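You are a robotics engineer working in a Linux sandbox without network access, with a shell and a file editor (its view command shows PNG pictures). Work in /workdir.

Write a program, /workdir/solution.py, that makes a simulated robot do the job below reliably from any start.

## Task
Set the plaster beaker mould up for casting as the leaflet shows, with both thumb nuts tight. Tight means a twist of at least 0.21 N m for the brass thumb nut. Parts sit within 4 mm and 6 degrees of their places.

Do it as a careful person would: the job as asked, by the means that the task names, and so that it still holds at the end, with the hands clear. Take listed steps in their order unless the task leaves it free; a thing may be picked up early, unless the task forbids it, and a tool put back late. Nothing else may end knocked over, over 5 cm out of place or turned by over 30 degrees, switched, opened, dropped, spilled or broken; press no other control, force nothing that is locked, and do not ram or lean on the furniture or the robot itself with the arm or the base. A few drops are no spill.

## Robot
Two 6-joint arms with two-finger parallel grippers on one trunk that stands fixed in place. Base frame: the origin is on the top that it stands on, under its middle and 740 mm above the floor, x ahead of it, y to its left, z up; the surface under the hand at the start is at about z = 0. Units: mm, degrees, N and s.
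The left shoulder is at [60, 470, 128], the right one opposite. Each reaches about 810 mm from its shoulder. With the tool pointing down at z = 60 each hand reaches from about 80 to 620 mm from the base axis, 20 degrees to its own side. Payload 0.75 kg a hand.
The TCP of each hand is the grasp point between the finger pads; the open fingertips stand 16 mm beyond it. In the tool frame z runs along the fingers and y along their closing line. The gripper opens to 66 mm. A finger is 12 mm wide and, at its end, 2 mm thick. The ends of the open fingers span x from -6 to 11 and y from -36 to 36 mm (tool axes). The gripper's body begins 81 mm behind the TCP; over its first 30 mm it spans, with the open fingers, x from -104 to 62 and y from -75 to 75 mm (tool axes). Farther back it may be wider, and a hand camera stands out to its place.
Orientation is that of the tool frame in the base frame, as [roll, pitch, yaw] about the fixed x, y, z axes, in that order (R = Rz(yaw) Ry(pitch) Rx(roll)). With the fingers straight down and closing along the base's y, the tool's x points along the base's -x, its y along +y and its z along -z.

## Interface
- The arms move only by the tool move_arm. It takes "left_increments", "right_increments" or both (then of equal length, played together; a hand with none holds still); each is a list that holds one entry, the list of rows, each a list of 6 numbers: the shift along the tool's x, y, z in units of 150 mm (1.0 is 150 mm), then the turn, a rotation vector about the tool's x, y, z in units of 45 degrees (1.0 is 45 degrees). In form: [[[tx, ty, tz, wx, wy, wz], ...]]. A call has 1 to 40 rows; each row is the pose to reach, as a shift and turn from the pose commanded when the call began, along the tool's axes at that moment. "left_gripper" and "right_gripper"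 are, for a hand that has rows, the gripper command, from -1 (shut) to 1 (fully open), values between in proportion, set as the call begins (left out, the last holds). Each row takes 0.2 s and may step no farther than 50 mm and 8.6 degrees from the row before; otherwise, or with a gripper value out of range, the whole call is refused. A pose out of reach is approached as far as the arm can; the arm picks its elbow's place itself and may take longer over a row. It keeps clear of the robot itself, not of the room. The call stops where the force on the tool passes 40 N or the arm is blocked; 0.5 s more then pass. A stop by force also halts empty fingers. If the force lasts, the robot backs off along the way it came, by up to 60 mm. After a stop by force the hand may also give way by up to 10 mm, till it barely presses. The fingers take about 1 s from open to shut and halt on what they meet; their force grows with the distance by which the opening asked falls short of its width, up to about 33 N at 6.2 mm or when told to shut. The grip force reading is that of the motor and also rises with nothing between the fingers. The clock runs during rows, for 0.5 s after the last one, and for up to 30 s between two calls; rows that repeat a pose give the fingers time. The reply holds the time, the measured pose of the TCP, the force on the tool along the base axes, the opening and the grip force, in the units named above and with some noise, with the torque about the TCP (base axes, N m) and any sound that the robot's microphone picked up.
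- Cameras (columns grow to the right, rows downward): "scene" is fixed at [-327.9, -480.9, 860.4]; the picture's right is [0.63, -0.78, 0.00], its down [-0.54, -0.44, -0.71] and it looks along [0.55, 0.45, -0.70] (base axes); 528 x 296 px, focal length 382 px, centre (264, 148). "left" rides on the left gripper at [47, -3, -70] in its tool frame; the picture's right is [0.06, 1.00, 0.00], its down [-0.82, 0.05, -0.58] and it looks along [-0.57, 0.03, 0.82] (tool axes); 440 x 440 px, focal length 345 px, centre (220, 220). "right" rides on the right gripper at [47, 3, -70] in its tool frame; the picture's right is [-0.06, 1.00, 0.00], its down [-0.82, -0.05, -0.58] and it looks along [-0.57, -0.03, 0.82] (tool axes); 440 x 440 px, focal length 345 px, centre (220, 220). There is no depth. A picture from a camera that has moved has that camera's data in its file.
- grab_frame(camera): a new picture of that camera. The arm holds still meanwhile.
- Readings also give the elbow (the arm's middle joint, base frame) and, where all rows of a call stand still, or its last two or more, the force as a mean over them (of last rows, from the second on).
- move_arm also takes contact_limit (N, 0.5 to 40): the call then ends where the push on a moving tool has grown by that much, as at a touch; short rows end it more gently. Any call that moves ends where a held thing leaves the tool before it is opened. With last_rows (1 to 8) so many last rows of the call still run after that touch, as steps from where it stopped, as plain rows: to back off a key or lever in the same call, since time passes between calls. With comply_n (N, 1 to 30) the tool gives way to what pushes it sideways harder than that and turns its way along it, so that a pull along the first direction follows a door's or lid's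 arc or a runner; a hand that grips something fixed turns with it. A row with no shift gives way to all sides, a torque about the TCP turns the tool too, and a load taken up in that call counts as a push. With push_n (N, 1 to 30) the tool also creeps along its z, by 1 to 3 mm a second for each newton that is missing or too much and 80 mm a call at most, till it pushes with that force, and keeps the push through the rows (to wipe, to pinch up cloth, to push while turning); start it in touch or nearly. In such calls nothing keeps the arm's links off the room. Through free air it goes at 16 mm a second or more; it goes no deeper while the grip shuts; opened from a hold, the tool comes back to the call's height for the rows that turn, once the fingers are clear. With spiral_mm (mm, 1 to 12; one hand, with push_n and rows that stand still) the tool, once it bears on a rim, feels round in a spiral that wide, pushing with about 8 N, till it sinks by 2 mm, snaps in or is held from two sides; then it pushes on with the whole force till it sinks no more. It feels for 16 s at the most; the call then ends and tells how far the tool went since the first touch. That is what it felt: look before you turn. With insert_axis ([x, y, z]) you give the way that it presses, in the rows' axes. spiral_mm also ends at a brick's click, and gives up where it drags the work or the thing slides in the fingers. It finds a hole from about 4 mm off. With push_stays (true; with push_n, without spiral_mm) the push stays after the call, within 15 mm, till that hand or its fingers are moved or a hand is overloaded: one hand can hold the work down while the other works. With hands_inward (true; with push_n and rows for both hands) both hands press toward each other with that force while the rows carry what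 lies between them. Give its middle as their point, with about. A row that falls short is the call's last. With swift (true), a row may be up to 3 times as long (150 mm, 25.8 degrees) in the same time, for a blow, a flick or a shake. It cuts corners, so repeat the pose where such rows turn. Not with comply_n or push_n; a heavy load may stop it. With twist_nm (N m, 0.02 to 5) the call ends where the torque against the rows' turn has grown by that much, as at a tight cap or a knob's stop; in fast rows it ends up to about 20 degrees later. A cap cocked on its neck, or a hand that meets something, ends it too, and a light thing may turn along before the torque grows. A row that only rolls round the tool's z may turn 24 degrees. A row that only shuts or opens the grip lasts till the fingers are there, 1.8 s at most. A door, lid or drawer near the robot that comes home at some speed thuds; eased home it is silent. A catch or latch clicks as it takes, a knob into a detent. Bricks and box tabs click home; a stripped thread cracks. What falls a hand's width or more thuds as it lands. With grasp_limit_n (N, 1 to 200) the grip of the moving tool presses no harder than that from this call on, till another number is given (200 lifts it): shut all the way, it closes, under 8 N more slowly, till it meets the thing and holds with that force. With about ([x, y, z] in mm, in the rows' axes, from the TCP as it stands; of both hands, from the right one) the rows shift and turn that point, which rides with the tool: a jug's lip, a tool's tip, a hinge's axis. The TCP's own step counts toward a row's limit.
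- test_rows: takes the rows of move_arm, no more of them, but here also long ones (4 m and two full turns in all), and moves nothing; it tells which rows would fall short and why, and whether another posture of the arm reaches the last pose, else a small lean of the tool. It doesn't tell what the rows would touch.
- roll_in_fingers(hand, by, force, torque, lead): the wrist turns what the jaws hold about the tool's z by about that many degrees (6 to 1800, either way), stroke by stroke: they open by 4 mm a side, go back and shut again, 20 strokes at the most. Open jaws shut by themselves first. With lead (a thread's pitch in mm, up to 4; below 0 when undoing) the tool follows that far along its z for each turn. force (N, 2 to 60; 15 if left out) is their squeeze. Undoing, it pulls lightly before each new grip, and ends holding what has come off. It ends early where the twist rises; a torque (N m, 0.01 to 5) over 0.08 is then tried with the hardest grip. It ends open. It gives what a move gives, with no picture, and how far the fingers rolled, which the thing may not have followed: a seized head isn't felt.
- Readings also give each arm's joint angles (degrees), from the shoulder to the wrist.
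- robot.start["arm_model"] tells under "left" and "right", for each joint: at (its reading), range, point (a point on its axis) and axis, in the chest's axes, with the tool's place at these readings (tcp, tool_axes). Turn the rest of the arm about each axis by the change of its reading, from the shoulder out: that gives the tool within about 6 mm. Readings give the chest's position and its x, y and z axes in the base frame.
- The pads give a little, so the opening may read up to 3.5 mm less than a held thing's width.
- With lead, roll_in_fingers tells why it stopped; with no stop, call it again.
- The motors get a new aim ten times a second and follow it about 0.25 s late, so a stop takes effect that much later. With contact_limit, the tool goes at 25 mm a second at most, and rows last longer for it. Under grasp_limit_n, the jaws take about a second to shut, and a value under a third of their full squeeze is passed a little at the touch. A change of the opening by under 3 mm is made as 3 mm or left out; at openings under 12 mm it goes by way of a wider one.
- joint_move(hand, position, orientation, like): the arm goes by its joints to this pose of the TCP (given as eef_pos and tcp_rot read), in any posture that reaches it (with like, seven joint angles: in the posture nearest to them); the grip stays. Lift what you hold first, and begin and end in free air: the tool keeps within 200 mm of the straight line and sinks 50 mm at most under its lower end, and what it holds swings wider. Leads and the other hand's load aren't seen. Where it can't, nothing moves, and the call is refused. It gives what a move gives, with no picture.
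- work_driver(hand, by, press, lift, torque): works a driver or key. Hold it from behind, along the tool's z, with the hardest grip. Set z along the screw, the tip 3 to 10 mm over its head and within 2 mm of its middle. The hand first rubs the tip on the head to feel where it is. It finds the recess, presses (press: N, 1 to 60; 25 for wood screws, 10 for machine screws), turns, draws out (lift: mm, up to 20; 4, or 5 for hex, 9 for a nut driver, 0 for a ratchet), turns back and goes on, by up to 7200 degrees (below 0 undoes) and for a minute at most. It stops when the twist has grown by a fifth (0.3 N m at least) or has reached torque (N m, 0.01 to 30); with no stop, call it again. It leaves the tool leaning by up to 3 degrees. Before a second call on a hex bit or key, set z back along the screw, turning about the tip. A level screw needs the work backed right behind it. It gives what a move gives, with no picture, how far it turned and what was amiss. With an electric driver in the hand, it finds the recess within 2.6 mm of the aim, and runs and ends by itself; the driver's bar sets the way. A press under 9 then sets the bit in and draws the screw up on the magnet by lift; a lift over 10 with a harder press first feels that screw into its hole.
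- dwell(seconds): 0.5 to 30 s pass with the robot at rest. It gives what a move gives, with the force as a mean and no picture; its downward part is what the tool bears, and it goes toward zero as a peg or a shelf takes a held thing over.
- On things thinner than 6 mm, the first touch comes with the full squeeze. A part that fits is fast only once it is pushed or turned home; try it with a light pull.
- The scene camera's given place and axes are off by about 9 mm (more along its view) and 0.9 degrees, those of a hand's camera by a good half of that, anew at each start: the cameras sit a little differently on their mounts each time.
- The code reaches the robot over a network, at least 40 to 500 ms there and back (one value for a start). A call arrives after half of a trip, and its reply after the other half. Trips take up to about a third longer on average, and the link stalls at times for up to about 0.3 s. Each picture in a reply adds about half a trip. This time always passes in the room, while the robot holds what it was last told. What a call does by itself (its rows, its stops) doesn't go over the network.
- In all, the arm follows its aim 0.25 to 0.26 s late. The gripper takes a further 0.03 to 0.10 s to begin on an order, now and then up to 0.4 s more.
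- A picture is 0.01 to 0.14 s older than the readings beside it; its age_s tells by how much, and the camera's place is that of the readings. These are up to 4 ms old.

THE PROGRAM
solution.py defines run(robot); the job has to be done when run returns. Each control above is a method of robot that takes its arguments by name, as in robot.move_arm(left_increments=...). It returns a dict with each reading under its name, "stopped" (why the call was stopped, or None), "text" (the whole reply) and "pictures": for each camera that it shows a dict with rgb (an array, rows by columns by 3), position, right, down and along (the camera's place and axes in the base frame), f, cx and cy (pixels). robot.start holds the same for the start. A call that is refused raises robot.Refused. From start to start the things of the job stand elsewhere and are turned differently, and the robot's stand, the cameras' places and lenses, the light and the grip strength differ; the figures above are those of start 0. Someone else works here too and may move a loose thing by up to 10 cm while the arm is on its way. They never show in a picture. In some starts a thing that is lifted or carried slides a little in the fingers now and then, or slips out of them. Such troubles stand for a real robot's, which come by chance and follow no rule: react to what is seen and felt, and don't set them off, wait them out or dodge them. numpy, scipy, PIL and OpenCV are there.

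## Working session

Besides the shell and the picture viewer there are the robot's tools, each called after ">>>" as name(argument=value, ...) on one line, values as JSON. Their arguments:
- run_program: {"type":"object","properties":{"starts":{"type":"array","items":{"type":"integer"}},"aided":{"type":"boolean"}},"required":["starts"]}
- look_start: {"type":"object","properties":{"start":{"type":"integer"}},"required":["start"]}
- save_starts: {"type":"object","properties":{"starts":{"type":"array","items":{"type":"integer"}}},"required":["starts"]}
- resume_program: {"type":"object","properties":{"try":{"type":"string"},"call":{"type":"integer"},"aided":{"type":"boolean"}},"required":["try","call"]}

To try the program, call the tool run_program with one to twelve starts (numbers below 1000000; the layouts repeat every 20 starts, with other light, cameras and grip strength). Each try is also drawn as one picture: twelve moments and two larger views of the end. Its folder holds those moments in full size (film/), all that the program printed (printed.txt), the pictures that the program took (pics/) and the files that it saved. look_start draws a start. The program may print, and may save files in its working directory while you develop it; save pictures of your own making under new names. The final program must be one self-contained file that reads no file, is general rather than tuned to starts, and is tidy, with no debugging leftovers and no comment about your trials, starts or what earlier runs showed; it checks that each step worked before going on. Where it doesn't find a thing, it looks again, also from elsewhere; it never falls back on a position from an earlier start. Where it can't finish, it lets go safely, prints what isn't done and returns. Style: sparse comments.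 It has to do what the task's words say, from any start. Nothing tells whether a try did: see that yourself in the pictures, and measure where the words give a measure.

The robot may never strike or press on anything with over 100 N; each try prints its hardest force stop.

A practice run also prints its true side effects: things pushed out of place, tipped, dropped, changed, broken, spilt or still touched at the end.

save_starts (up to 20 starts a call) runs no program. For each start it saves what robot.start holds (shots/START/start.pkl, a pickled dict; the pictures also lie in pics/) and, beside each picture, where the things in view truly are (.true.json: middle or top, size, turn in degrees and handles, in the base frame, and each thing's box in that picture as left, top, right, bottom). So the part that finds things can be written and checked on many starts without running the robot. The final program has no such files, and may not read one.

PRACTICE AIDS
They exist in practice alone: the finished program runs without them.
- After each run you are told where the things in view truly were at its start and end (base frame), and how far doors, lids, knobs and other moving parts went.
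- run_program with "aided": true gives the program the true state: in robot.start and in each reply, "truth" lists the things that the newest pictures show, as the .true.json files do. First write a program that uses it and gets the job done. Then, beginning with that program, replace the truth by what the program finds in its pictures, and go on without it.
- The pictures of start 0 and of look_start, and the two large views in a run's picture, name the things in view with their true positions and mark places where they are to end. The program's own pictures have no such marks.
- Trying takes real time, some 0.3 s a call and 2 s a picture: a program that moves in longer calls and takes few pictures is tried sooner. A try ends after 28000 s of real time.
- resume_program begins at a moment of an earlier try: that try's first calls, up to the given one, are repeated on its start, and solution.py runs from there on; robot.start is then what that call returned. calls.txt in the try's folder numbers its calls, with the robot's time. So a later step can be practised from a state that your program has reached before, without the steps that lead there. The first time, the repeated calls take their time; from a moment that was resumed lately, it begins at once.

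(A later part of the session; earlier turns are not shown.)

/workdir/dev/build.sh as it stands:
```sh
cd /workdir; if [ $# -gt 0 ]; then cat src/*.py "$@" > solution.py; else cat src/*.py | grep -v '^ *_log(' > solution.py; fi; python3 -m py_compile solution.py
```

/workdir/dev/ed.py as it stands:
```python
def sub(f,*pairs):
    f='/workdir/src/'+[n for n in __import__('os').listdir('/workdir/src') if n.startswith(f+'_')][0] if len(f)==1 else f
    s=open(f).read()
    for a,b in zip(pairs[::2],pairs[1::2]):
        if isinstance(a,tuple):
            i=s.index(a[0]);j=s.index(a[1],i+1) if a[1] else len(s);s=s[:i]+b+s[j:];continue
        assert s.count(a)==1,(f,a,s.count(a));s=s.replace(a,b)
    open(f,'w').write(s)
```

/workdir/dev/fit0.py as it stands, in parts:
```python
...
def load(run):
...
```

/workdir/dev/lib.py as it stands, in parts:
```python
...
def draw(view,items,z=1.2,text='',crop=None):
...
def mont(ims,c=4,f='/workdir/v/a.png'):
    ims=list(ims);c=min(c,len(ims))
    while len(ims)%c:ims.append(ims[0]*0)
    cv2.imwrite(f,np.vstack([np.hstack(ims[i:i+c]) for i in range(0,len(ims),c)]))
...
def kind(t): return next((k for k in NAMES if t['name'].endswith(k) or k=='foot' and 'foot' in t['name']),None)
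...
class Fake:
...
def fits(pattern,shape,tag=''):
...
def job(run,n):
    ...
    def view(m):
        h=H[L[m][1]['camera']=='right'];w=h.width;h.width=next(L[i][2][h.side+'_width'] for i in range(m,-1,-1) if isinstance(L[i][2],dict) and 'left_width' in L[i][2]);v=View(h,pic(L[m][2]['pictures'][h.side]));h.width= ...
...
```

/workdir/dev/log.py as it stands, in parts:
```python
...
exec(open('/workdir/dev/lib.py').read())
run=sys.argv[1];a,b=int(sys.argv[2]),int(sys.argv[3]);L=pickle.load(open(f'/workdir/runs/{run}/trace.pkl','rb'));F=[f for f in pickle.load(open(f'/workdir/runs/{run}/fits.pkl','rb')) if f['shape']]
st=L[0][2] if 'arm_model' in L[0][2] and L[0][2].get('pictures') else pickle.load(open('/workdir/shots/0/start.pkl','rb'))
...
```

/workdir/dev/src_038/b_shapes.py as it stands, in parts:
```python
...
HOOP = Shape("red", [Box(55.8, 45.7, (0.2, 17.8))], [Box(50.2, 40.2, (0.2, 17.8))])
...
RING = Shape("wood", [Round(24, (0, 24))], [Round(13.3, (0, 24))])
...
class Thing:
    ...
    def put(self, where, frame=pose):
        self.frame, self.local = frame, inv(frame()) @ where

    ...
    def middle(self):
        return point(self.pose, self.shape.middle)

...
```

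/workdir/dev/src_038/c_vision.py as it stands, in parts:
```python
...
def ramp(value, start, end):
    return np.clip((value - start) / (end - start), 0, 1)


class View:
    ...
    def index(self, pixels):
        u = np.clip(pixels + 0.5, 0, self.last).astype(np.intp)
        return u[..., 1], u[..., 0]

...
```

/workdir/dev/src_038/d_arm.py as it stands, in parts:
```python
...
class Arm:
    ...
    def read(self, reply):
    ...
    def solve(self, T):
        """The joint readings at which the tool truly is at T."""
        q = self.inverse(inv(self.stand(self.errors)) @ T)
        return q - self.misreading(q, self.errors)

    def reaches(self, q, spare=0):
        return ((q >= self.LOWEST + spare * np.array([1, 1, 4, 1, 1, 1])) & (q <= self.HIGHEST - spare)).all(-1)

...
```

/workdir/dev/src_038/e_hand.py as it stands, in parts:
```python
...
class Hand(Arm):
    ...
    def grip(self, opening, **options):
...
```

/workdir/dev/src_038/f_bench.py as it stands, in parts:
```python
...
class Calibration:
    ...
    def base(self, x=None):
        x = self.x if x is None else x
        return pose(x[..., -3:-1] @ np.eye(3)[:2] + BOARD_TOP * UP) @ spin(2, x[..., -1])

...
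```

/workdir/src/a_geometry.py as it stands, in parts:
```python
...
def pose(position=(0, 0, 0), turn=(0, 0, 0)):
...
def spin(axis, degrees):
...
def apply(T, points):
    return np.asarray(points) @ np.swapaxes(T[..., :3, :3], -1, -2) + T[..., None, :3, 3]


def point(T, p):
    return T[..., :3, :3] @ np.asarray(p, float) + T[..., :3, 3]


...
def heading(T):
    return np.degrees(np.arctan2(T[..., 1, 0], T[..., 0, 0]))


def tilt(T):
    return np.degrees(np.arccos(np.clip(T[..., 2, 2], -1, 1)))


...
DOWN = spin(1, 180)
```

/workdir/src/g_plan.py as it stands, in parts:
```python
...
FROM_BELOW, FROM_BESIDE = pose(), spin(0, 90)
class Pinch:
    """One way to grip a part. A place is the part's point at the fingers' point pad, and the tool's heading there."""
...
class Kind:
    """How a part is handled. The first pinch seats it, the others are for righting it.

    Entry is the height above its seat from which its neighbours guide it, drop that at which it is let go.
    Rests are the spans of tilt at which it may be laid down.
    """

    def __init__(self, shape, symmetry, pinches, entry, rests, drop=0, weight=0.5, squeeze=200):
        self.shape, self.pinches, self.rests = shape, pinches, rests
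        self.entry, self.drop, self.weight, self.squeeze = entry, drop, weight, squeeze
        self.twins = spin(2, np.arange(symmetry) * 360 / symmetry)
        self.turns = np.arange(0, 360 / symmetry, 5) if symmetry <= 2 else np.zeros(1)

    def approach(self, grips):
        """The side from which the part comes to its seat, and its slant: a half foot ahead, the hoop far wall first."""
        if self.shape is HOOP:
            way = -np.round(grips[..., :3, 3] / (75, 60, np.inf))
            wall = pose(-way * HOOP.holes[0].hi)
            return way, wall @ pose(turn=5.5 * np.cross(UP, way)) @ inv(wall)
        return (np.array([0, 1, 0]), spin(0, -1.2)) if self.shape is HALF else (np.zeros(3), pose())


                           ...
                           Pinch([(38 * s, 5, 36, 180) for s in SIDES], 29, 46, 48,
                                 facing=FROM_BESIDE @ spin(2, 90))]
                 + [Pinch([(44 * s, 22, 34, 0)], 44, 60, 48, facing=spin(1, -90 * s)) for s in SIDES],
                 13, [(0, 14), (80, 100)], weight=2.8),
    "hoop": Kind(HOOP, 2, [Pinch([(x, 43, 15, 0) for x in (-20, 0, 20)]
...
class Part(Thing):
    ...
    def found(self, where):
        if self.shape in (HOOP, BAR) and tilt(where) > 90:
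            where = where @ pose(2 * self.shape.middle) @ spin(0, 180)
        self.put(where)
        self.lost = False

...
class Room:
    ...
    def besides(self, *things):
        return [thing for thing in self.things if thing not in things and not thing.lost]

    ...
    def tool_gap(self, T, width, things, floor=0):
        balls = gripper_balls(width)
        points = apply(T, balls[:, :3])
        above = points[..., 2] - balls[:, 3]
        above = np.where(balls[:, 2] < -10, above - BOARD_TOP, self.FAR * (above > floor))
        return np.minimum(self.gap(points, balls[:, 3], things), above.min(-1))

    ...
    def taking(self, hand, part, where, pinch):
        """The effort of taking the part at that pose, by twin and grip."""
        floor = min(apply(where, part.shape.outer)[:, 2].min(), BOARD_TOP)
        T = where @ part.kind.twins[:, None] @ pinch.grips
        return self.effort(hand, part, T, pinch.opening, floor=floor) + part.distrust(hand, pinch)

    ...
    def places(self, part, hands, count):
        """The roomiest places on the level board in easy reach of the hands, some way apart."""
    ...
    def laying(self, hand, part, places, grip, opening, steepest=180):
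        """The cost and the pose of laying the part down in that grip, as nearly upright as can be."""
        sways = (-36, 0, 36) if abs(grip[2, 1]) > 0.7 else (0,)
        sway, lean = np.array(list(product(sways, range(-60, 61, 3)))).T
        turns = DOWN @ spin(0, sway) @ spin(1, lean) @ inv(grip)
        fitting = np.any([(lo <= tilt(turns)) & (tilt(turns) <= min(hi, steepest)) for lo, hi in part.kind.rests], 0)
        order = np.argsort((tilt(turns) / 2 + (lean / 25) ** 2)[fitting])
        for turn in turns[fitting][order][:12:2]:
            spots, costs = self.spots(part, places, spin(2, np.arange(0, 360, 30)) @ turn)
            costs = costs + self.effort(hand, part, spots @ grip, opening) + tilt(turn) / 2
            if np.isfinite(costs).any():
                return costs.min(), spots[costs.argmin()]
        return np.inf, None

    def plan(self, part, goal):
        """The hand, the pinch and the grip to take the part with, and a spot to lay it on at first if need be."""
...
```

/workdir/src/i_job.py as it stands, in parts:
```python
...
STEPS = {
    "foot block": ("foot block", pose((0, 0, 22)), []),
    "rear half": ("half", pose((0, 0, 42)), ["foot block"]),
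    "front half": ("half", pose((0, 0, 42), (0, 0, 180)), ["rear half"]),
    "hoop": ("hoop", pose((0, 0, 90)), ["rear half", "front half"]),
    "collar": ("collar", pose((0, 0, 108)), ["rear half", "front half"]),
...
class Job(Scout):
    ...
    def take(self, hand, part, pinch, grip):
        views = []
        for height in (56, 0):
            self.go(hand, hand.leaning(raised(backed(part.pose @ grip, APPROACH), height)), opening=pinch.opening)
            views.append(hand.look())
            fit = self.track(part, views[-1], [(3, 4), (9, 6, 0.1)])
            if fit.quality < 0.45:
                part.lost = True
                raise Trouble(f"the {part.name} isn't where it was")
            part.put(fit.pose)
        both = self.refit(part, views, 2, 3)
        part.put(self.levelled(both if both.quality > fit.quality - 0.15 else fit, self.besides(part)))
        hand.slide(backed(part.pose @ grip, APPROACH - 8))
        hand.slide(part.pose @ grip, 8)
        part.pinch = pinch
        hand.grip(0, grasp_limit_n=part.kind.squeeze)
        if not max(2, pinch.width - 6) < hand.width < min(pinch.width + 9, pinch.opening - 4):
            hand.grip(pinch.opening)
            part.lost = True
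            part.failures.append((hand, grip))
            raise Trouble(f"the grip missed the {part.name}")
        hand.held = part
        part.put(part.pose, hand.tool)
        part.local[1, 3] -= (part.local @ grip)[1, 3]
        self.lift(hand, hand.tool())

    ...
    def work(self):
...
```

```bash
cd /workdir; python3 dev/log.py 040_start127 86 100 hoop | cut -c1-130; python3 - <<'E'
exec(open('/workdir/dev/lib.py').read())
for f in pickle.load(open('/workdir/runs/040_start127/fits.pkl','rb')):
    if f['shape']=='HOOP' and f['n']<125:print(f['n'],f['tag'],round(f['q'],2),point(f['pose'],HOOP.middle),heading(f['pose']).round(1),tilt(f['pose']).round(1))
E
```

```text
86 l swing/travel [254.4 468.2 301.3] t20 F [ 2.6 -0.2 -1.2] Tz 0.0 w 65.6 0.0  
87 r swing/travel [ 429.5 -316.7  135.8] t11 F [-6.5 -2.8 -2.5] Tz -0.05 w 22.4 0.0  
88 r swing/travel [ 433.4 -308.   136.3] t11 F [-6.7 -2.5 -2.3] Tz -0.04 w 22.4 0.0  
89 r take_aim/travel [ 433.5 -308.3  136.4] t11 F [-2.7 -1.2 -1.1] Tz 0.02 w 22.4 0.0  
90 r swing/travel [ 435.7 -310.4  127.4] t12 F [-6.3 -3.  -0.8] Tz 0.0 w 22.4 0.1  
91 pic ([416.0, -253.0, 21.0], -99.0, 0)
92 r swing/travel [ 436.1 -310.8   72.6] t12 F [ 2.4 -0.3  2. ] Tz 0.0 w 22.4 0.1  
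93 pic ([354.0, -230.0, 21.0], -99.0, 0)
94 r slide/take [ 402.6 -304.    95.6] t5 F [ 5.8  2.1 -0.1] Tz 0.01 w 22.4 0.1  
95 r slide/take [ 400.3 -300.8   69.3] t5 F [1.3 0.5 2.4] Tz -0.01 w 22.4 0.1  
96 r grip/take [ 400.4 -300.3   68.8] t5 F [0.9 0.4 3. ] Tz 0.07 w 0.0 14.3  
97 r grip/take [ 400.4 -300.3   68.8] t5 F [-0.2 -0.2  2.1] Tz -0.02 w 22.0 0.1  
98 r swing/travel [ 266.7 -466.9  305.8] t16 F [ 0.8  0.5 -3.6] Tz 0.03 w 22.0 0.1  
99 r swing/travel [ 261.9 -470.9  303. ] t17 F [5.6 0.8 5. ] Tz 0.03 w 22.0 0.2  
100 l swing/travel [340.8 159.1 333.8] t48 F [-0.3  1.5  2. ] Tz -0.08 w 65.6 0.1  
91 take 0.95 [ 412.48 -252.23   21.83] 81.1 0.4
93 take 0.34 [ 411.36 -244.62   23.27] 78.2 14.5
93 take 0.49 [ 393.77 -242.45   50.84] 80.4 6.6
93 take 0.34 [ 391.31 -243.16   52.97] 78.7 10.8
114 hunt 0.97 [ 350.08 -229.76   22.47] 81.7 179.7
118 take 0.91 [ 351.18 -230.31   19.88] 81.1 1.4
120 take 0.95 [ 350.78 -230.27   21.71] 81.6 0.4
120 take 0.91 [ 350.52 -230.23   21.37] 81.6 0.4
```

```bash
cd /workdir; python3 - <<'E'
exec(open('/workdir/dev/lib.py').read())
N=0
for d in sorted(glob.glob('/workdir/runs/03[179]*')+glob.glob('/workdir/runs/02[79]*')):
    if not os.path.exists(d+'/fits.pkl'):continue
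    G={}
    for f in pickle.load(open(d+'/fits.pkl','rb')):
        if f['shape'] and f['tag']=='take' and len(f['views'])==1:G.setdefault(f['n'],[]).append(f)
    for n,g in G.items():
        f=g[1] if len(g)>1 and g[1]['q']>g[0]['q']+.1 else g[0];N+=1
        if f['q']>=.45 and (f['q']<.6 or norm(f['x'][:3])>10):print(os.path.basename(d),n,f['shape'],'%.2f %.0f'%(f['q'],norm(f['x'][:3])),end=' | ')
print(N)
E
```

```text
027_start8 589 NUT 0.51 1 | 029_start35 142 HOOP 0.56 42 | 029_start38 81 FOOT 0.84 30 | 031_start58 627 HALF 0.69 25 | 031_start58 629 HALF 0.49 13 | 037_start68 596 NUT 0.51 1 | 037_start68 598 NUT 0.53 1 | 039_start127 951 FUNNEL 0.54 38 | 900
```

```bash
cd /workdir; python3 - <<'E'
exec(open('/workdir/dev/ed.py').read())
sub('i','if fit.quality < 0.45:','if fit.quality < 0.45 + 0.17 * ramp(norm(fit.x[:3]), 10, 25):')
E
sh dev/build.sh dev/tail.py
```

```text
(no output)
```

>>> run_program(starts=[121,122,123,124,125,128,129,131,135,147], aided=true)

```text
start 121: the program ran to its end; ended at 1813 s after 959 calls; force stops 0; side effects: none; picture: runs/041_start121/film.png
truly, at the start (base frame, mm): mould clamp base middle [281.0, 10.0, 101.0], turned -169.0 degrees; plaster foot block middle [401.0, 339.0, 29.0], turned 103.0 degrees; plaster mould half middle [302.0, 315.0, 50.0], turned -90.0 degrees; plaster mould half middle [119.0, 285.0, 38.0], turned -87.0 degrees; mould hoop middle [336.0, -332.0, 21.0], turned -102.0 degrees; plaster pouring collar middle [425.0, 200.0, 28.0], turned -90.0 degrees; wooden clamp bar middle [214.0, -297.0, 18.0], turned 73.0 degrees; slip funnel middle [467.0, -66.0, 39.0], turned 74.0 degrees; brass thumb nut middle [279.0, -134.0, 21.0], turned 135.0 degrees; brass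 thumb nut middle [319.0, -236.0, 21.0], turned -103.0 degrees; mould board middle [325.0, 25.0, 6.0], turned -90.0 degrees; wooden funnel ring middle [415.0, -150.0, 24.0], turned -90.0 degrees; mould leaflet middle [590.0, 295.0, 133.0], turned -90.0 degrees
truly, at the end (base frame, mm): mould clamp base middle [282.0, 8.0, 101.0], turned -169.0 degrees; plaster foot block middle [283.0, 8.0, 50.0], turned 11.0 degrees; plaster mould half middle [288.0, -13.0, 91.0], turned -168.0 degrees; plaster mould half middle [279.0, 30.0, 91.0], turned 12.0 degrees; mould hoop middle [284.0, 8.0, 112.0], turned 12.0 degrees; plaster pouring collar middle [284.0, 8.0, 137.0], turned -123.0 degrees; wooden clamp bar middle [283.0, 8.0, 159.0], turned -169.0 degrees; slip funnel middle [282.0, 8.0, 172.0], turned 101.0 degrees; brass thumb nut middle [369.0, 25.0, 174.0], turned 40.0 degrees; brass thumb nut middle [196.0, -8.0, 174.0], turned -80.0 degrees; orange t-shirt middle [309.0, 571.0, 35.0], its own corners (two of the hem, then the upper outer ends) [[229.0, 576.0, 2.0], [306.0, 595.0, 2.0], [326.0, 471.0, 1.0], [249.0, 643.0, 3.0]], the middle of its top edge [402.0, 519.0, 2.0], 18% lying open; mould leaflet middle [590.0, 295.0, 133.0], turned -90.0 degrees; wooden funnel ring middle [415.0, -150.0, 24.0], turned -90.0 degrees
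foot@75 p1 l1 s1|<86 ! slip><103 found [364 221  35] 89>rear@153 p3 l1 s1|fron@185 p1 l1 s2|<196 ! slip><216 found [ 331 -338   21] 0>hoop@399 p2 l1 s18|coll@426 p1 l1 s1|bar@481 p1 l2 s1|<695 stroke right 0 28 154.7 [17 24 30 37]>firs@699 p1 l1 s2|<904 ! the nut doesn't come tight><921 stroke left 18 12 154.7 [38 33]>seco@925 p1 l1 s3|funn@959 p1 l1 s1|The mould is set up.

start 122: the program ran to its end; ended at 1402 s after 855 calls; force stops 0; side effects: none; picture: runs/041_start122/film.png
truly, at the start (base frame, mm): mould clamp base middle [312.0, 119.0, 101.0], turned 90.0 degrees; plaster foot block middle [460.0, 365.0, 29.0], turned -90.0 degrees; plaster mould half middle [365.0, 331.0, 50.0], turned 107.0 degrees; plaster mould half middle [273.0, 333.0, 50.0], turned 101.0 degrees; mould hoop middle [485.0, -268.0, 21.0], turned 154.0 degrees; plaster pouring collar middle [445.0, 201.0, 28.0], turned 176.0 degrees; wooden clamp bar middle [173.0, -194.0, 14.0], turned 127.0 degrees; slip funnel middle [511.0, -21.0, 39.0], turned -100.0 degrees; brass thumb nut middle [352.0, -68.0, 21.0], turned 7.0 degrees; brass thumb nut middle [330.0, -236.0, 21.0], turned -174.0 degrees; wooden funnel ring middle [465.0, -100.0, 24.0], turned -90.0 degrees; mould board middle [375.0, 75.0, 6.0], turned -90.0 degrees; mould leaflet middle [640.0, 345.0, 133.0], turned -90.0 degrees
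truly, at the end (base frame, mm): mould clamp base middle [311.0, 119.0, 101.0], turned 90.0 degrees; plaster foot block middle [312.0, 119.0, 50.0], turned -90.0 degrees; plaster mould half middle [334.0, 118.0, 91.0], turned -89.0 degrees; plaster mould half middle [290.0, 118.0, 91.0], turned 91.0 degrees; mould hoop middle [312.0, 118.0, 112.0], turned -89.0 degrees; plaster pouring collar middle [312.0, 117.0, 137.0], turned 160.0 degrees; wooden clamp bar middle [312.0, 119.0, 159.0], turned 90.0 degrees; slip funnel middle [311.0, 119.0, 172.0], turned -112.0 degrees; brass thumb nut middle [312.0, 207.0, 174.0], turned 14.0 degrees; brass thumb nut middle [311.0, 31.0, 174.0], turned -15.0 degrees; orange t-shirt middle [359.0, 621.0, 35.0], its own corners (two of the hem, then the upper outer ends) [[279.0, 626.0, 2.0], [356.0, 645.0, 2.0], [376.0, 521.0, 1.0], [299.0, 693.0, 3.0]], the middle of its top edge [452.0, 569.0, 2.0], 18% lying open; mould leaflet middle [640.0, 345.0, 133.0], turned -90.0 degrees
foot@94 p1 l2 s1|rear@123 p1 l1 s1|fron@156 p1 l1 s1|hoop@291 p1 l1 s12|coll@320 p1 l1 s1|bar@353 p1 l1 s1|<578 stroke left 0 12 154.0 [30 36]>firs@582 p1 l1 s2|<815 stroke left 6 28 154.0 [26 38]>seco@819 p1 l1 s2|funn@855 p1 l1 s1|The mould is set up.

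start 123: the program ran to its end; ended at 1755 s after 947 calls; force stops 0; side effects: none; picture: runs/041_start123/film.png
truly, at the start (base frame, mm): mould clamp base middle [345.0, -37.0, 101.0], turned -170.0 degrees; plaster foot block middle [456.0, 325.0, 29.0], turned -94.0 degrees; plaster mould half middle [362.0, 330.0, 50.0], turned -93.0 degrees; plaster mould half middle [206.0, 327.0, 48.0], turned 171.0 degrees; mould hoop middle [494.0, -333.0, 21.0], turned -114.0 degrees; plaster pouring collar middle [462.0, 159.0, 28.0], turned 95.0 degrees; wooden clamp bar middle [280.0, -305.0, 18.0], turned 93.0 degrees; slip funnel middle [465.0, -200.0, 43.0], turned -90.0 degrees; brass thumb nut middle [377.0, -219.0, 21.0], turned -103.0 degrees; brass thumb nut middle [381.0, -347.0, 21.0], turned 115.0 degrees; mould board middle [375.0, -25.0, 6.0], turned -90.0 degrees; wooden funnel ring middle [465.0, -200.0, 24.0], turned -90.0 degrees; mould leaflet middle [640.0, 245.0, 133.0], turned -90.0 degrees
truly, at the end (base frame, mm): mould clamp base middle [344.0, -39.0, 101.0], turned -171.0 degrees; plaster foot block middle [345.0, -37.0, 50.0], turned 9.0 degrees; plaster mould half middle [349.0, -59.0, 91.0], turned -171.0 degrees; plaster mould half middle [343.0, -15.0, 91.0], turned 9.0 degrees; mould hoop middle [346.0, -37.0, 112.0], turned 9.0 degrees; plaster pouring collar middle [345.0, -36.0, 137.0], turned -43.0 degrees; wooden clamp bar middle [345.0, -39.0, 159.0], turned -171.0 degrees; slip funnel middle [343.0, -39.0, 172.0], turned -57.0 degrees; brass thumb nut middle [431.0, -24.0, 174.0], turned -36.0 degrees; brass thumb nut middle [258.0, -53.0, 174.0], turned 146.0 degrees; orange t-shirt middle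 [359.0, 521.0, 35.0], its own corners (two of the hem, then the upper outer ends) [[279.0, 526.0, 2.0], [356.0, 545.0, 2.0], [376.0, 421.0, 1.0], [299.0, 593.0, 3.0]], the middle of its top edge [452.0, 469.0, 2.0], 18% lying open; wooden funnel ring middle [465.0, -200.0, 24.0], turned -90.0 degrees
foot@97 p1 l2 s1|rear@147 p2 l1 s1|fron@178 p1 l1 s1|hoop@327 p1 l1 s12|coll@357 p1 l1 s1|bar@397 p1 l1 s1|<626 stroke right 0 24 153.7 [17 26 38]>firs@630 p1 l1 s2|<910 stroke right 24 24 154.1 [27 31 44]>seco@914 p1 l1 s2|funn@946 p1 l1 s1|The mould is set up.

start 124: the program ran to its end; ended at 1709 s after 978 calls; force stops 0; side effects: none; picture: runs/041_start124/film.png
truly, at the start (base frame, mm): mould clamp base middle [369.0, 43.0, 101.0], turned 2.0 degrees; plaster foot block middle [460.0, 365.0, 29.0], turned -90.0 degrees; plaster mould half middle [352.0, 365.0, 50.0], turned -90.0 degrees; plaster mould half middle [238.0, 321.0, 50.0], turned 136.0 degrees; mould hoop middle [507.0, -235.0, 21.0], turned 25.0 degrees; plaster pouring collar middle [368.0, 180.0, 28.0], turned -150.0 degrees; wooden clamp bar middle [192.0, -226.0, 16.0], turned 27.0 degrees; slip funnel middle [465.0, -100.0, 43.0], turned -90.0 degrees; brass thumb nut middle [365.0, -94.0, 21.0], turned 76.0 degrees; brass thumb nut middle [330.0, -227.0, 21.0], turned -10.0 degrees; mould board middle [375.0, 75.0, 6.0], turned -90.0 degrees; wooden funnel ring middle [465.0, -100.0, 24.0], turned -90.0 degrees; mould leaflet middle [640.0, 345.0, 133.0], turned -90.0 degrees
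truly, at the end (base frame, mm): mould clamp base middle [369.0, 44.0, 101.0], turned 2.0 degrees; plaster foot block middle [370.0, 44.0, 50.0], turned -178.0 degrees; plaster mould half middle [371.0, 22.0, 91.0], turned -177.0 degrees; plaster mould half middle [368.0, 66.0, 91.0], turned 3.0 degrees; mould hoop middle [370.0, 44.0, 113.0], turned 2.0 degrees; plaster pouring collar middle [369.0, 45.0, 137.0], turned -162.0 degrees; wooden clamp bar middle [368.0, 44.0, 159.0], turned -178.0 degrees; slip funnel middle [368.0, 43.0, 172.0], turned -45.0 degrees; brass thumb nut middle [457.0, 47.0, 174.0], turned 29.0 degrees; brass thumb nut middle [281.0, 42.0, 174.0], turned -124.0 degrees; mould leaflet middle [640.0, 345.0, 133.0], turned -90.0 degrees
foot@91 p1 l2 s1|rear@120 p1 l1 s1|fron@151 p1 l1 s1|hoop@352 p1 l1 s16|coll@379 p1 l1 s1|bar@421 p1 l1 s1|<705 stroke left 30 88 153.9 [23 33 29]>firs@709 p1 l1 s2|<940 stroke left 0 16 153.6 [21 29 42]>seco@944 p1 l1 s2|funn@978 p1 l1 s1|The mould is set up.

start 125: the program ran to its end; ended at 1596 s after 862 calls; force stops 0; side effects: none; picture: runs/041_start125/film.png
truly, at the start (base frame, mm): mould clamp base middle [315.0, 182.0, 101.0], turned 1.0 degrees; plaster foot block middle [472.0, 431.0, 29.0], turned -73.0 degrees; plaster mould half middle [352.0, 365.0, 50.0], turned -90.0 degrees; plaster mould half middle [242.0, 436.0, 50.0], turned 102.0 degrees; mould hoop middle [497.0, -287.0, 19.0], turned 36.0 degrees; plaster pouring collar middle [386.0, 51.0, 28.0], turned 2.0 degrees; wooden clamp bar middle [201.0, -184.0, 15.0], turned -77.0 degrees; slip funnel middle [465.0, -100.0, 43.0], turned -90.0 degrees; brass thumb nut middle [340.0, -51.0, 21.0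], turned -61.0 degrees; brass thumb nut middle [351.0, -291.0, 21.0], turned 130.0 degrees; wooden funnel ring middle [465.0, -100.0, 24.0], turned -90.0 degrees; mould board middle [375.0, 75.0, 6.0], turned -90.0 degrees; mould leaflet middle [640.0, 345.0, 133.0], turned -90.0 degrees
truly, at the end (base frame, mm): mould clamp base middle [315.0, 182.0, 101.0], turned 1.0 degrees; plaster foot block middle [316.0, 181.0, 50.0], turned 1.0 degrees; plaster mould half middle [317.0, 159.0, 91.0], turned 180.0 degrees; plaster mould half middle [317.0, 203.0, 91.0], turned 0.0 degrees; mould hoop middle [317.0, 181.0, 111.0], turned 180.0 degrees; plaster pouring collar middle [316.0, 180.0, 137.0], turned 5.0 degrees; wooden clamp bar middle [315.0, 182.0, 159.0], turned 1.0 degrees; slip funnel middle [315.0, 183.0, 172.0], turned -80.0 degrees; brass thumb nut middle [403.0, 184.0, 174.0], turned -53.0 degrees; brass thumb nut middle [227.0, 181.0, 174.0], turned 134.0 degrees; orange t-shirt middle [359.0, 621.0, 35.0], its own corners (two of the hem, then the upper outer ends) [[279.0, 626.0, 2.0], [356.0, 645.0, 2.0], [376.0, 521.0, 1.0], [299.0, 693.0, 3.0]], the middle of its top edge [452.0, 569.0, 2.0], 18% lying open; mould leaflet middle [640.0, 345.0, 133.0], turned -90.0 degrees
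foot@75 p1 l1 s1|rear@104 p1 l1 s1|fron@136 p1 l1 s1|hoop@308 p2 l1 s14|coll@335 p1 l1 s1|bar@369 p1 l1 s1|<563 stroke left 0 36 155.3 [14 22 30 39]>firs@567 p1 l1 s2|<804 stroke left 0 28 154.7 [14 17 29 35]>seco@808 p2 l1 s2|funn@862 p2 l1 s1|The mould is set up.

start 128: the program ran to its end; ended at 1678 s after 902 calls; force stops 0; side effects: none; picture: runs/041_start128/film.png
truly, at the start (base frame, mm): mould clamp base middle [321.0, 50.0, 101.0], turned -112.0 degrees; plaster foot block middle [467.0, 331.0, 29.0], turned 88.0 degrees; plaster mould half middle [358.0, 283.0, 50.0], turned 99.0 degrees; plaster mould half middle [225.0, 286.0, 50.0], turned 84.0 degrees; mould hoop middle [495.0, -313.0, 21.0], turned 127.0 degrees; plaster pouring collar middle [475.0, 150.0, 28.0], turned -90.0 degrees; wooden clamp bar middle [304.0, -260.0, 18.0], turned -35.0 degrees; slip funnel middle [498.0, -51.0, 39.0], turned 76.0 degrees; brass thumb nut middle [502.0, 66.0, 21.0], turned -118.0 degrees; brass thumb nut middle [392.0, -405.0, 13.0], turned 57.0 degrees; wooden funnel ring middle [465.0, -200.0, 24.0], turned -90.0 degrees; mould board middle [375.0, -25.0, 6.0], turned -90.0 degrees; mould leaflet middle [641.0, 237.0, 133.0], turned -90.0 degrees; orange t-shirt middle [359.0, 521.0, 35.0], its own corners (two of the hem, then the upper outer ends) [[279.0, 526.0, 2.0], [356.0, 545.0, 2.0], [376.0, 421.0, 1.0], [299.0, 593.0, 3.0]], the middle of its top edge [452.0, 469.0, 2.0], 18% lying open
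truly, at the end (base frame, mm): mould clamp base middle [321.0, 50.0, 101.0], turned -112.0 degrees; plaster foot block middle [322.0, 50.0, 50.0], turned 69.0 degrees; plaster mould half middle [343.0, 41.0, 91.0], turned -111.0 degrees; plaster mould half middle [302.0, 57.0, 91.0], turned 69.0 degrees; mould hoop middle [323.0, 49.0, 112.0], turned 69.0 degrees; plaster pouring collar middle [322.0, 49.0, 137.0], turned -110.0 degrees; wooden clamp bar middle [321.0, 50.0, 159.0], turned 69.0 degrees; slip funnel middle [321.0, 49.0, 172.0], turned 93.0 degrees; brass thumb nut middle [288.0, -32.0, 174.0], turned -140.0 degrees; brass thumb nut middle [354.0, 131.0, 174.0], turned 163.0 degrees; orange t-shirt middle [359.0, 521.0, 35.0], its own corners (two of the hem, then the upper outer ends) [[279.0, 526.0, 2.0], [356.0, 545.0, 2.0], [376.0, 421.0, 1.0], [299.0, 593.0, 3.0]], the middle of its top edge [452.0, 469.0, 2.0], 18% lying open; wooden funnel ring middle [465.0, -200.0, 24.0], turned -90.0 degrees
foot@75 p1 l1 s1|rear@105 p1 l1 s1|<115 ! slip><131 found [149 235  22] 90><135 ! the half isn't where it was><151 found [ 76 231  23] 90><191 found [374 283  50] 0>fron@222 p4 l1 s1|hoop@363 p1 l1 s12|coll@391 p1 l1 s1|bar@431 p1 l1 s1|<642 stroke right 0 8 154.7 [15 30 28 25 20]>firs@646 p1 l1 s2|<864 stroke left 0 68 154.1 [14 23 30 34]>seco@868 p1 l1 s2|funn@902 p1 l1 s1|The mould is set up.

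start 129: the program ran to its end; ended at 1840 s after 990 calls; force stops 0; side effects: none; picture: runs/041_start129/film.png
truly, at the start (base frame, mm): mould clamp base middle [375.0, 75.0, 101.0], turned -90.0 degrees; plaster foot block middle [460.0, 365.0, 29.0], turned -90.0 degrees; plaster mould half middle [352.0, 365.0, 50.0], turned -90.0 degrees; plaster mould half middle [254.0, 317.0, 50.0], turned 78.0 degrees; mould hoop middle [519.0, -240.0, 21.0], turned 20.0 degrees; plaster pouring collar middle [514.0, -17.0, 28.0], turned 79.0 degrees; wooden clamp bar middle [230.0, -181.0, 18.0], turned -117.0 degrees; slip funnel middle [465.0, -100.0, 43.0], turned -90.0 degrees; brass thumb nut middle [517.0, 65.0, 21.0], turned -156.0 degrees; brass thumb nut middle [341.0, -288.0, 21.0], turned -101.0 degrees; mould board middle [375.0, 75.0, 6.0], turned -90.0 degrees; wooden funnel ring middle [465.0, -100.0, 24.0], turned -90.0 degrees; mould leaflet middle [640.0, 345.0, 133.0], turned -90.0 degrees
truly, at the end (base frame, mm): mould clamp base middle [376.0, 74.0, 101.0], turned -90.0 degrees; plaster foot block middle [376.0, 73.0, 50.0], turned -90.0 degrees; plaster mould half middle [398.0, 73.0, 91.0], turned -89.0 degrees; plaster mould half middle [354.0, 73.0, 91.0], turned 90.0 degrees; mould hoop middle [376.0, 73.0, 113.0], turned 90.0 degrees; plaster pouring collar middle [376.0, 72.0, 137.0], turned 74.0 degrees; wooden clamp bar middle [375.0, 73.0, 159.0], turned -90.0 degrees; slip funnel middle [375.0, 75.0, 172.0], turned -166.0 degrees; brass thumb nut middle [376.0, 162.0, 174.0], turned -164.0 degrees; brass thumb nut middle [375.0, -14.0, 174.0], turned 163.0 degrees; orange t-shirt middle [359.0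, 621.0, 35.0], its own corners (two of the hem, then the upper outer ends) [[279.0, 626.0, 2.0], [356.0, 645.0, 2.0], [376.0, 521.0, 1.0], [299.0, 693.0, 3.0]], the middle of its top edge [452.0, 569.0, 2.0], 18% lying open; mould leaflet middle [640.0, 345.0, 133.0], turned -90.0 degrees
foot@107 p1 l3 s1|rear@137 p1 l1 s1|fron@167 p1 l1 s1|<178 ! slip><198 found [ 515 -236   22] 0>hoop@349 p2 l1 s12|coll@378 p1 l1 s1|bar@413 p1 l1 s1|<675 stroke right 18 12 154.7 [27 40]>firs@679 p1 l1 s2|<927 stroke left 0 12 153.3 [19 33 34]>seco@931 p1 l1 s2|funn@989 p2 l1 s1|The mould is set up.

start 131: the program ran to its end; ended at 1406 s after 891 calls; force stops 0; side effects: none; picture: runs/041_start131/film.png
truly, at the start (base frame, mm): mould clamp base middle [312.0, 17.0, 101.0], turned -21.0 degrees; plaster foot block middle [451.0, 344.0, 29.0], turned -5.0 degrees; plaster mould half middle [352.0, 315.0, 50.0], turned -90.0 degrees; plaster mould half middle [191.0, 274.0, 45.0], turned -71.0 degrees; mould hoop middle [490.0, -338.0, 19.0], turned 165.0 degrees; plaster pouring collar middle [394.0, 209.0, 28.0], turned -100.0 degrees; wooden clamp bar middle [186.0, -194.0, 15.0], turned 175.0 degrees; slip funnel middle [506.0, -20.0, 39.0], turned 82.0 degrees; brass thumb nut middle [377.0, -179.0, 21.0], turned 114.0 degrees; brass thumb nut middle [352.0, -275.0, 21.0], turned 90.0 degrees; mould board middle [375.0, 25.0, 6.0], turned -90.0 degrees; wooden funnel ring middle [465.0, -150.0, 24.0], turned -90.0 degrees; mould leaflet middle [640.0, 295.0, 133.0], turned -90.0 degrees
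truly, at the end (base frame, mm): mould clamp base middle [312.0, 17.0, 101.0], turned -21.0 degrees; plaster foot block middle [313.0, 18.0, 50.0], turned -21.0 degrees; plaster mould half middle [321.0, 39.0, 91.0], turned -20.0 degrees; plaster mould half middle [306.0, -2.0, 91.0], turned 160.0 degrees; mould hoop middle [313.0, 18.0, 112.0], turned -20.0 degrees; plaster pouring collar middle [312.0, 19.0, 137.0], turned -121.0 degrees; wooden clamp bar middle [312.0, 18.0, 159.0], turned 159.0 degrees; slip funnel middle [312.0, 20.0, 172.0], turned 99.0 degrees; brass thumb nut middle [230.0, 48.0, 174.0], turned -141.0 degrees; brass thumb nut middle [395.0, -14.0, 174.0], turned -139.0 degrees; orange t-shirt middle [359.0, 571.0, 35.0], its own corners (two of the hem, then the upper outer ends) [[279.0, 576.0, 2.0], [356.0, 595.0, 2.0], [376.0, 471.0, 1.0], [299.0, 643.0, 3.0]], the middle of its top edge [452.0, 519.0, 2.0], 18% lying open
foot@75 p1 l1 s1|rear@105 p1 l1 s1|fron@138 p1 l1 s1|hoop@270 p1 l1 s12|coll@300 p1 l1 s1|bar@361 p2 l1 s1|<619 stroke right 18 84 154.6 [30 38]>firs@623 p1 l1 s3|<853 stroke left 0 12 153.8 [15 29 37]>seco@857 p1 l1 s2|funn@891 p1 l1 s1|The mould is set up.

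start 135: the program ran to its end; ended at 968 s after 354 calls; force stops 0; side effects: none; picture: runs/041_start135/film.png
truly, at the start (base frame, mm): mould clamp base middle [368.0, 146.0, 101.0], turned 156.0 degrees; plaster foot block middle [460.0, 365.0, 29.0], turned -90.0 degrees; plaster mould half middle [352.0, 365.0, 50.0], turned -90.0 degrees; plaster mould half middle [242.0, 430.0, 50.0], turned -71.0 degrees; mould hoop middle [446.0, -308.0, 19.0], turned -26.0 degrees; plaster pouring collar middle [495.0, -24.0, 28.0], turned 176.0 degrees; wooden clamp bar middle [200.0, -196.0, 16.0], turned 48.0 degrees; slip funnel middle [465.0, -100.0, 43.0], turned -90.0 degrees; brass thumb nut middle [403.0, -118.0, 21.0], turned 82.0 degrees; brass thumb nut middle [319.0, -223.0, 21.0], turned 11.0 degrees; mould board middle [375.0, 75.0, 6.0], turned -90.0 degrees; wooden funnel ring middle [465.0, -100.0, 24.0], turned -90.0 degrees; mould leaflet middle [640.0, 345.0, 133.0], turned -90.0 degrees
truly, at the end (base frame, mm): mould clamp base middle [368.0, 146.0, 101.0], turned 156.0 degrees; plaster foot block middle [369.0, 147.0, 51.0], turned 156.0 degrees; plaster mould half middle [359.0, 324.0, 34.0], turned -144.0 degrees; plaster mould half middle [360.0, 127.0, 92.0], turned 156.0 degrees; mould hoop middle [446.0, -308.0, 19.0], turned -26.0 degrees; wooden clamp bar middle [200.0, -196.0, 16.0], turned 48.0 degrees; slip funnel middle [465.0, -100.0, 43.0], turned -90.0 degrees; brass thumb nut middle [403.0, -118.0, 21.0], turned 82.0 degrees; brass thumb nut middle [319.0, -223.0, 21.0], turned 11.0 degrees; orange t-shirt middle [359.0, 621.0, 35.0], its own corners (two of the hem, then the upper outer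 ends) [[279.0, 626.0, 2.0], [356.0, 645.0, 2.0], [376.0, 521.0, 1.0], [299.0, 693.0, 3.0]], the middle of its top edge [452.0, 569.0, 2.0], 18% lying open; mould leaflet middle [640.0, 345.0, 133.0], turned -90.0 degrees
foot@75 p1 l1 s1|<86 ! slip><102 found [360 320  34] 90><102 ! no grip takes the half to its place><116 found [244 429  50] 0>rear@149 p2 l1 s1|<148 ! no grip takes the half to its place><163 found [360 320  33] 90><163 ! no grip takes the half to its place><178 found [360 321  34] 90><178 ! no grip takes the half to its place><193 found [360 321  35] 90><193 ! no grip takes the half to its place><207 found [360 321  34] 90><207 ! no grip takes the half to its place><222 found [360 321  34] 90><222 ! no grip takes the half to its place><236 found [360 321  34] 90><236 ! no grip takes the half to its place><251 found [360 321  34] 90><251 ! no grip takes the half to its place><265 found [360 321  34] 90><265 ! no grip takes the half to its place><280 found [360 321  34] 90><280 ! no grip takes the half to its place><295 found [360 321  34] 90><295 ! no grip takes the half to its place><310 found [360 321  35] 90><310 ! no grip takes the half to its place><324 found [360 321  34] 90><324 ! no grip takes the half to its place><338 found [360 321  34] 90><338 ! no grip takes the half to its place><353 found [360 321  34] 90><353 ! no grip takes the half to its place><353 >Stopped: the front half can't be brought home.
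Not done: front half, hoop, collar, bar, first nut, second nut, funnel.

start 147: the program ran to its end; ended at 1667 s after 1039 calls; force stops 0; side effects: none; picture: runs/041_start147/film.png
truly, at the start (base frame, mm): mould clamp base middle [356.0, 55.0, 101.0], turned 171.0 degrees; plaster foot block middle [410.0, 315.0, 29.0], turned -90.0 degrees; plaster mould half middle [302.0, 315.0, 50.0], turned -90.0 degrees; plaster mould half middle [151.0, 268.0, 47.0], turned 16.0 degrees; mould hoop middle [416.0, -253.0, 21.0], turned -99.0 degrees; plaster pouring collar middle [345.0, 200.0, 28.0], turned -12.0 degrees; wooden clamp bar middle [219.0, -261.0, 18.0], turned 101.0 degrees; slip funnel middle [399.0, -76.0, 39.0], turned -176.0 degrees; brass thumb nut middle [342.0, -78.0, 21.0], turned -87.0 degrees; brass thumb nut middle [370.0, -356.0, 13.0], turned 87.0 degrees; wooden funnel ring middle [415.0, -150.0, 24.0], turned -90.0 degrees; mould board middle [325.0, 25.0, 6.0], turned -90.0 degrees; mould leaflet middle [593.0, 306.0, 133.0], turned -90.0 degrees
truly, at the end (base frame, mm): mould clamp base middle [355.0, 56.0, 101.0], turned 171.0 degrees; plaster foot block middle [356.0, 56.0, 50.0], turned -9.0 degrees; plaster mould half middle [353.0, 34.0, 91.0], turned 173.0 degrees; plaster mould half middle [358.0, 78.0, 91.0], turned -7.0 degrees; mould hoop middle [355.0, 56.0, 112.0], turned 172.0 degrees; plaster pouring collar middle [355.0, 56.0, 137.0], turned -19.0 degrees; wooden clamp bar middle [356.0, 57.0, 159.0], turned 171.0 degrees; slip funnel middle [355.0, 56.0, 172.0], turned 175.0 degrees; brass thumb nut middle [442.0, 43.0, 174.0], turned -109.0 degrees; brass thumb nut middle [268.0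, 70.0, 174.0], turned -145.0 degrees; orange t-shirt middle [309.0, 571.0, 35.0], its own corners (two of the hem, then the upper outer ends) [[229.0, 576.0, 2.0], [306.0, 595.0, 2.0], [326.0, 471.0, 1.0], [249.0, 643.0, 3.0]], the middle of its top edge [402.0, 519.0, 2.0], 18% lying open; mould leaflet middle [593.0, 306.0, 133.0], turned -90.0 degrees; wooden funnel ring middle [415.0, -150.0, 24.0], turned -90.0 degrees
<57 ! slip><74 found [406 294  28] 0>foot@120 p2 l2 s1|rear@150 p1 l1 s1|fron@181 p1 l1 s1|hoop@360 p1 l1 s14|coll@390 p1 l1 s1|bar@450 p2 l1 s1|<684 stroke left 0 28 153.8 [16 24 32 43]>firs@688 p1 l1 s2|<698 ! slip><718 found [333 -61  21] 0><1001 stroke left 24 80 153.9 [24 31 45]>seco@1005 p2 l1 s2|funn@1039 p1 l1 s1|The mould is set up.
```

```bash
cd /workdir; cat > /tmp/a.py <<'E'
exec(open('/workdir/dev/lib.py').read())
J=job('041_start135',353);p=J.parts['front half'];f=[f for f in pickle.load(open('/workdir/runs/041_start135/fits.pkl','rb')) if f['tag']=='hunt'][-1];p.found(f['pose']);print(p.pose)
for J.spare in (3,0):
  for h in J.hands[:1]:
    for i,pinch in enumerate(p.kind.pinches):
        T=p.pose@pinch.grips;t=J.taking(h,p,p.pose,pinch)[0];q=h.solve(T)
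        print(J.spare,h.side,i,'down',(T[:,2,2]<-.4).sum(),'reach',(h.reaches(q)&(T[:,2,2]<-.4)).sum(),'take',np.isfinite(t).sum(),t.min(),'gap',J.tool_gap(T,pinch.opening,J.besides(p),12)[T[:,2,2]<-.4].round()[:8])
        pl=J.places(p,[h],6);print([(round(tilt(T[k]@DOWN)),round(min(999,J.laying(h,p,pl,pinch.grips[k],pinch.opening,60)[0]))) for k in np.argsort(t+pinch.costs) if np.isfinite(t[k])])
mont([draw(J.view(n),[],0.9,str(n)) for n,w in f['views']])
E
python3 /tmp/a.py
```

```text
[[ -0.82  -0.    -0.57 381.54]
 [ -0.57  -0.     0.82 289.9 ]
 [ -0.     1.    -0.    12.14]
 [  0.     0.     0.     1.  ]]
3 left 0 down 0 reach 0 take 0 inf gap []
[]
3 left 1 down 0 reach 0 take 0 inf gap []
[]
3 left 2 down 0 reach 0 take 0 inf gap []
[]
3 left 3 down 0 reach 0 take 0 inf gap []
[]
0 left 0 down 0 reach 0 take 0 inf gap []
[]
0 left 1 down 0 reach 0 take 0 inf gap []
[]
0 left 2 down 0 reach 0 take 0 inf gap []
[]
0 left 3 down 0 reach 0 take 0 inf gap []
[]
```

View /workdir/v/a.png

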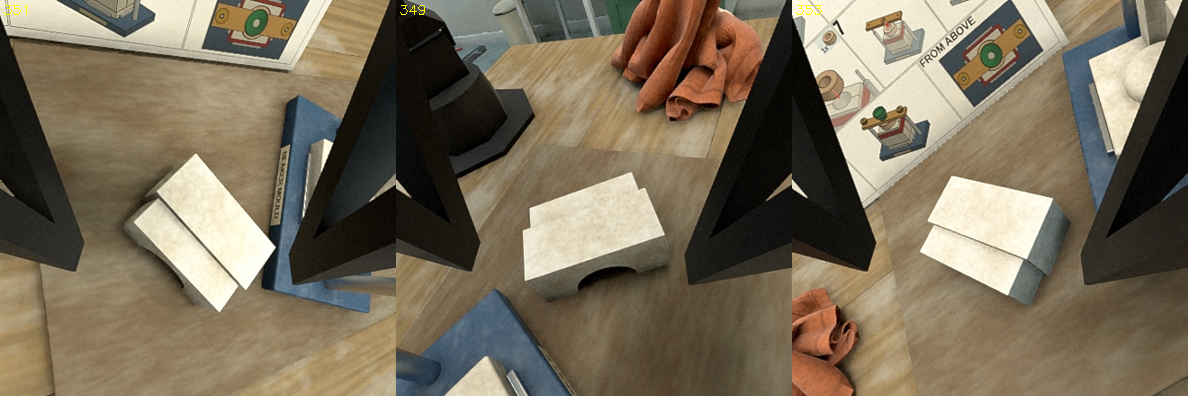

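```bash
cd /workdir; python3 - <<'E'
exec(open('/workdir/dev/ed.py').read())
sub('g','''                                 facing=FROM_BESIDE @ spin(2, 90))]
''','''                                 facing=FROM_BESIDE @ spin(2, 90)),
                           Pinch([(0, 39, 24.2, 0)], 48, 63, 6, (2.7, 0, 15), FROM_BESIDE)]
''','''13, [(0, 14), (80, 100)], weight=2.8)''','''13, [(0, 14), (80, 100)], weight=2.8, sway=64)''',
'''drop=0, weight=0.5, squeeze=200):''','''drop=0, weight=0.5, squeeze=200, sway=36):''',
'''self.shape, self.pinches, self.rests = shape, pinches, rests''','''self.shape, self.pinches, self.rests, self.sway = shape, pinches, rests, sway''',
'''    Rests are the spans of tilt at which it may be laid down.
''','''    Rests are the spans of tilt at which it may be laid down. Held top to bottom, it is tipped upright by the sway.
''',('''        sways = (-36, 0, 36)''','''        order = np.argsort'''),
'''        sways = part.kind.sway * np.array([-1, 0, 1] if abs(grip[2, 1]) > 0.7 else [0])
        sway, lean = np.array(list(product(sways, range(-60, 61, 3)))).T
        turns = DOWN @ spin(0, sway) @ spin(1, lean) @ inv(grip)
        rests = part.kind.rests + [(0, 94 - sways.max())] * (len(sways) > 1)
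        fitting = np.any([(lo <= tilt(turns)) & (tilt(turns) <= min(hi, steepest)) for lo, hi in rests], 0)
''')
E
cat > dev/rests.py <<'E'
# plan feasibility for each part in each resting pose, over headings, at two places
exec(open('/workdir/dev/lib.py').read())
def trace(run):return pickle.load(open(f'/workdir/runs/{run}/trace.pkl','rb'))
J=job('041_start135',353);J.spare=2
for st in sys.argv[1:]:
    p=J.parts[st];old=p.pose
    for turn in [(90,0,0),(180,0,0),(-90,0,0),(0,90,0)][:4 if len(p.kind.turns)>1 else 2]:
        o=[]
        for place in [(360,320),(400,-200)]:
            keep=J.things;J.things=[t for t in keep if t is p or not isinstance(t,Part) and t.shape is not RING or norm(t.middle[:2]-place)>130]
            for a in range(0,360,90):
                T=spin(2,a+20)@pose(turn=turn);P=apply(T,p.shape.outer);p.found(pose((*(place-P.mean(0)[:2]),12-P[:,2].min()))@T)
                try:h,pinch,g,spot=J.plan(p,J.base.pose@STEPS[st][1]);o.append('p%d>%s'%(p.kind.pinches.index(pinch),'seat' if spot is None else round(tilt(spot))))
                except Trouble:o.append('NONE')
            J.things=keep
        print(st,turn,*o,flush=True)
    p.put(old)
E
(python3 dev/rests.py 'front half' 'foot block' bar hoop & python3 dev/rests.py collar 'first nut' funnel; wait)
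```

```text
front half (90, 0, 0) p2>26 p2>26 p2>26 p2>26 p2>26 p2>26 p2>26 p2>26
front half (180, 0, 0) p3>81 p4>81 p4>81 p3>81 p1>81 p3>81 p1>81 p4>81
front half (-90, 0, 0) p1>12 p1>12 p1>12 p1>12 p1>12 p1>6 p1>12 p1>6
collar (90, 0, 0) p0>seat p0>seat p0>seat p0>seat p0>seat p2>54 p0>seat p0>seat
front half (0, 90, 0) p0>seat p0>seat p0>seat p0>0 p3>12 p0>seat p0>0 p0>0
collar (180, 0, 0) p1>96 p1>96 p1>96 p1>96 p1>96 p1>96 p1>96 p1>96
foot block (90, 0, 0) NONE p0>0 p0>0 p0>0 p0>0 NONE p0>0 NONE
foot block (180, 0, 0) NONE NONE NONE NONE NONE NONE NONE NONE
first nut (90, 0, 0) p0>seat p0>seat p0>seat p0>seat p0>seat p0>seat p0>seat p0>seat
foot block (-90, 0, 0) p0>0 p0>0 NONE p0>0 p0>0 NONE p0>0 NONE
first nut (180, 0, 0) p1>102 p1>102 p1>102 p1>102 p1>102 p1>102 p1>102 p1>102
foot block (0, 90, 0) p0>0 p0>0 p0>0 NONE NONE p0>0 NONE p0>0
bar (90, 0, 0) p1>54 p1>54 p1>54 p1>54 p1>54 p1>54 p1>54 p1>54
funnel (90, 0, 0) p0>seat p0>seat p0>seat p0>seat p0>0 NONE p0>seat p0>seat
funnel (180, 0, 0) p1>96 p1>96 p1>96 p1>96 p1>96 p1>96 p1>96 p1>96
bar (180, 0, 0) p0>seat p0>seat p0>seat p0>seat p0>0 p0>0 p0>0 p0>0
bar (-90, 0, 0) p1>54 p1>54 p1>54 p1>54 p1>54 p1>54 p1>54 p1>54
bar (0, 90, 0) p0>seat p0>seat p0>seat p0>seat p1>54 p0>seat p0>0 p0>0
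hoop (90, 0, 0) p0>seat p0>seat p0>seat p0>seat p0>0 p1>54 p0>seat p1>54
hoop (180, 0, 0) p0>seat p0>seat p0>seat p0>seat p0>0 p0>0 p0>0 p0>0
hoop (-90, 0, 0) p0>seat p0>seat p0>seat p0>seat p0>seat p1>54 p0>0 p1>54
hoop (0, 90, 0) p0>seat p0>seat p0>0 p0>seat p1>54 p0>seat p1>54 p0>0
```

```bash
cd /workdir; cat > /tmp/t.py <<'E'
def test(J):
    J.look_round=lambda:None;J.tries['rear half']=2;print(J.done)
    adv=J.advance
    def a(step):
        if step=='hoop':raise KeyboardInterrupt
        adv(step)
    J.advance=a
    try:J.work()
    except KeyboardInterrupt:pass
E
python3 dev/resume.py 041_start135 163 /tmp/t.py
```

```text
(no output)
```

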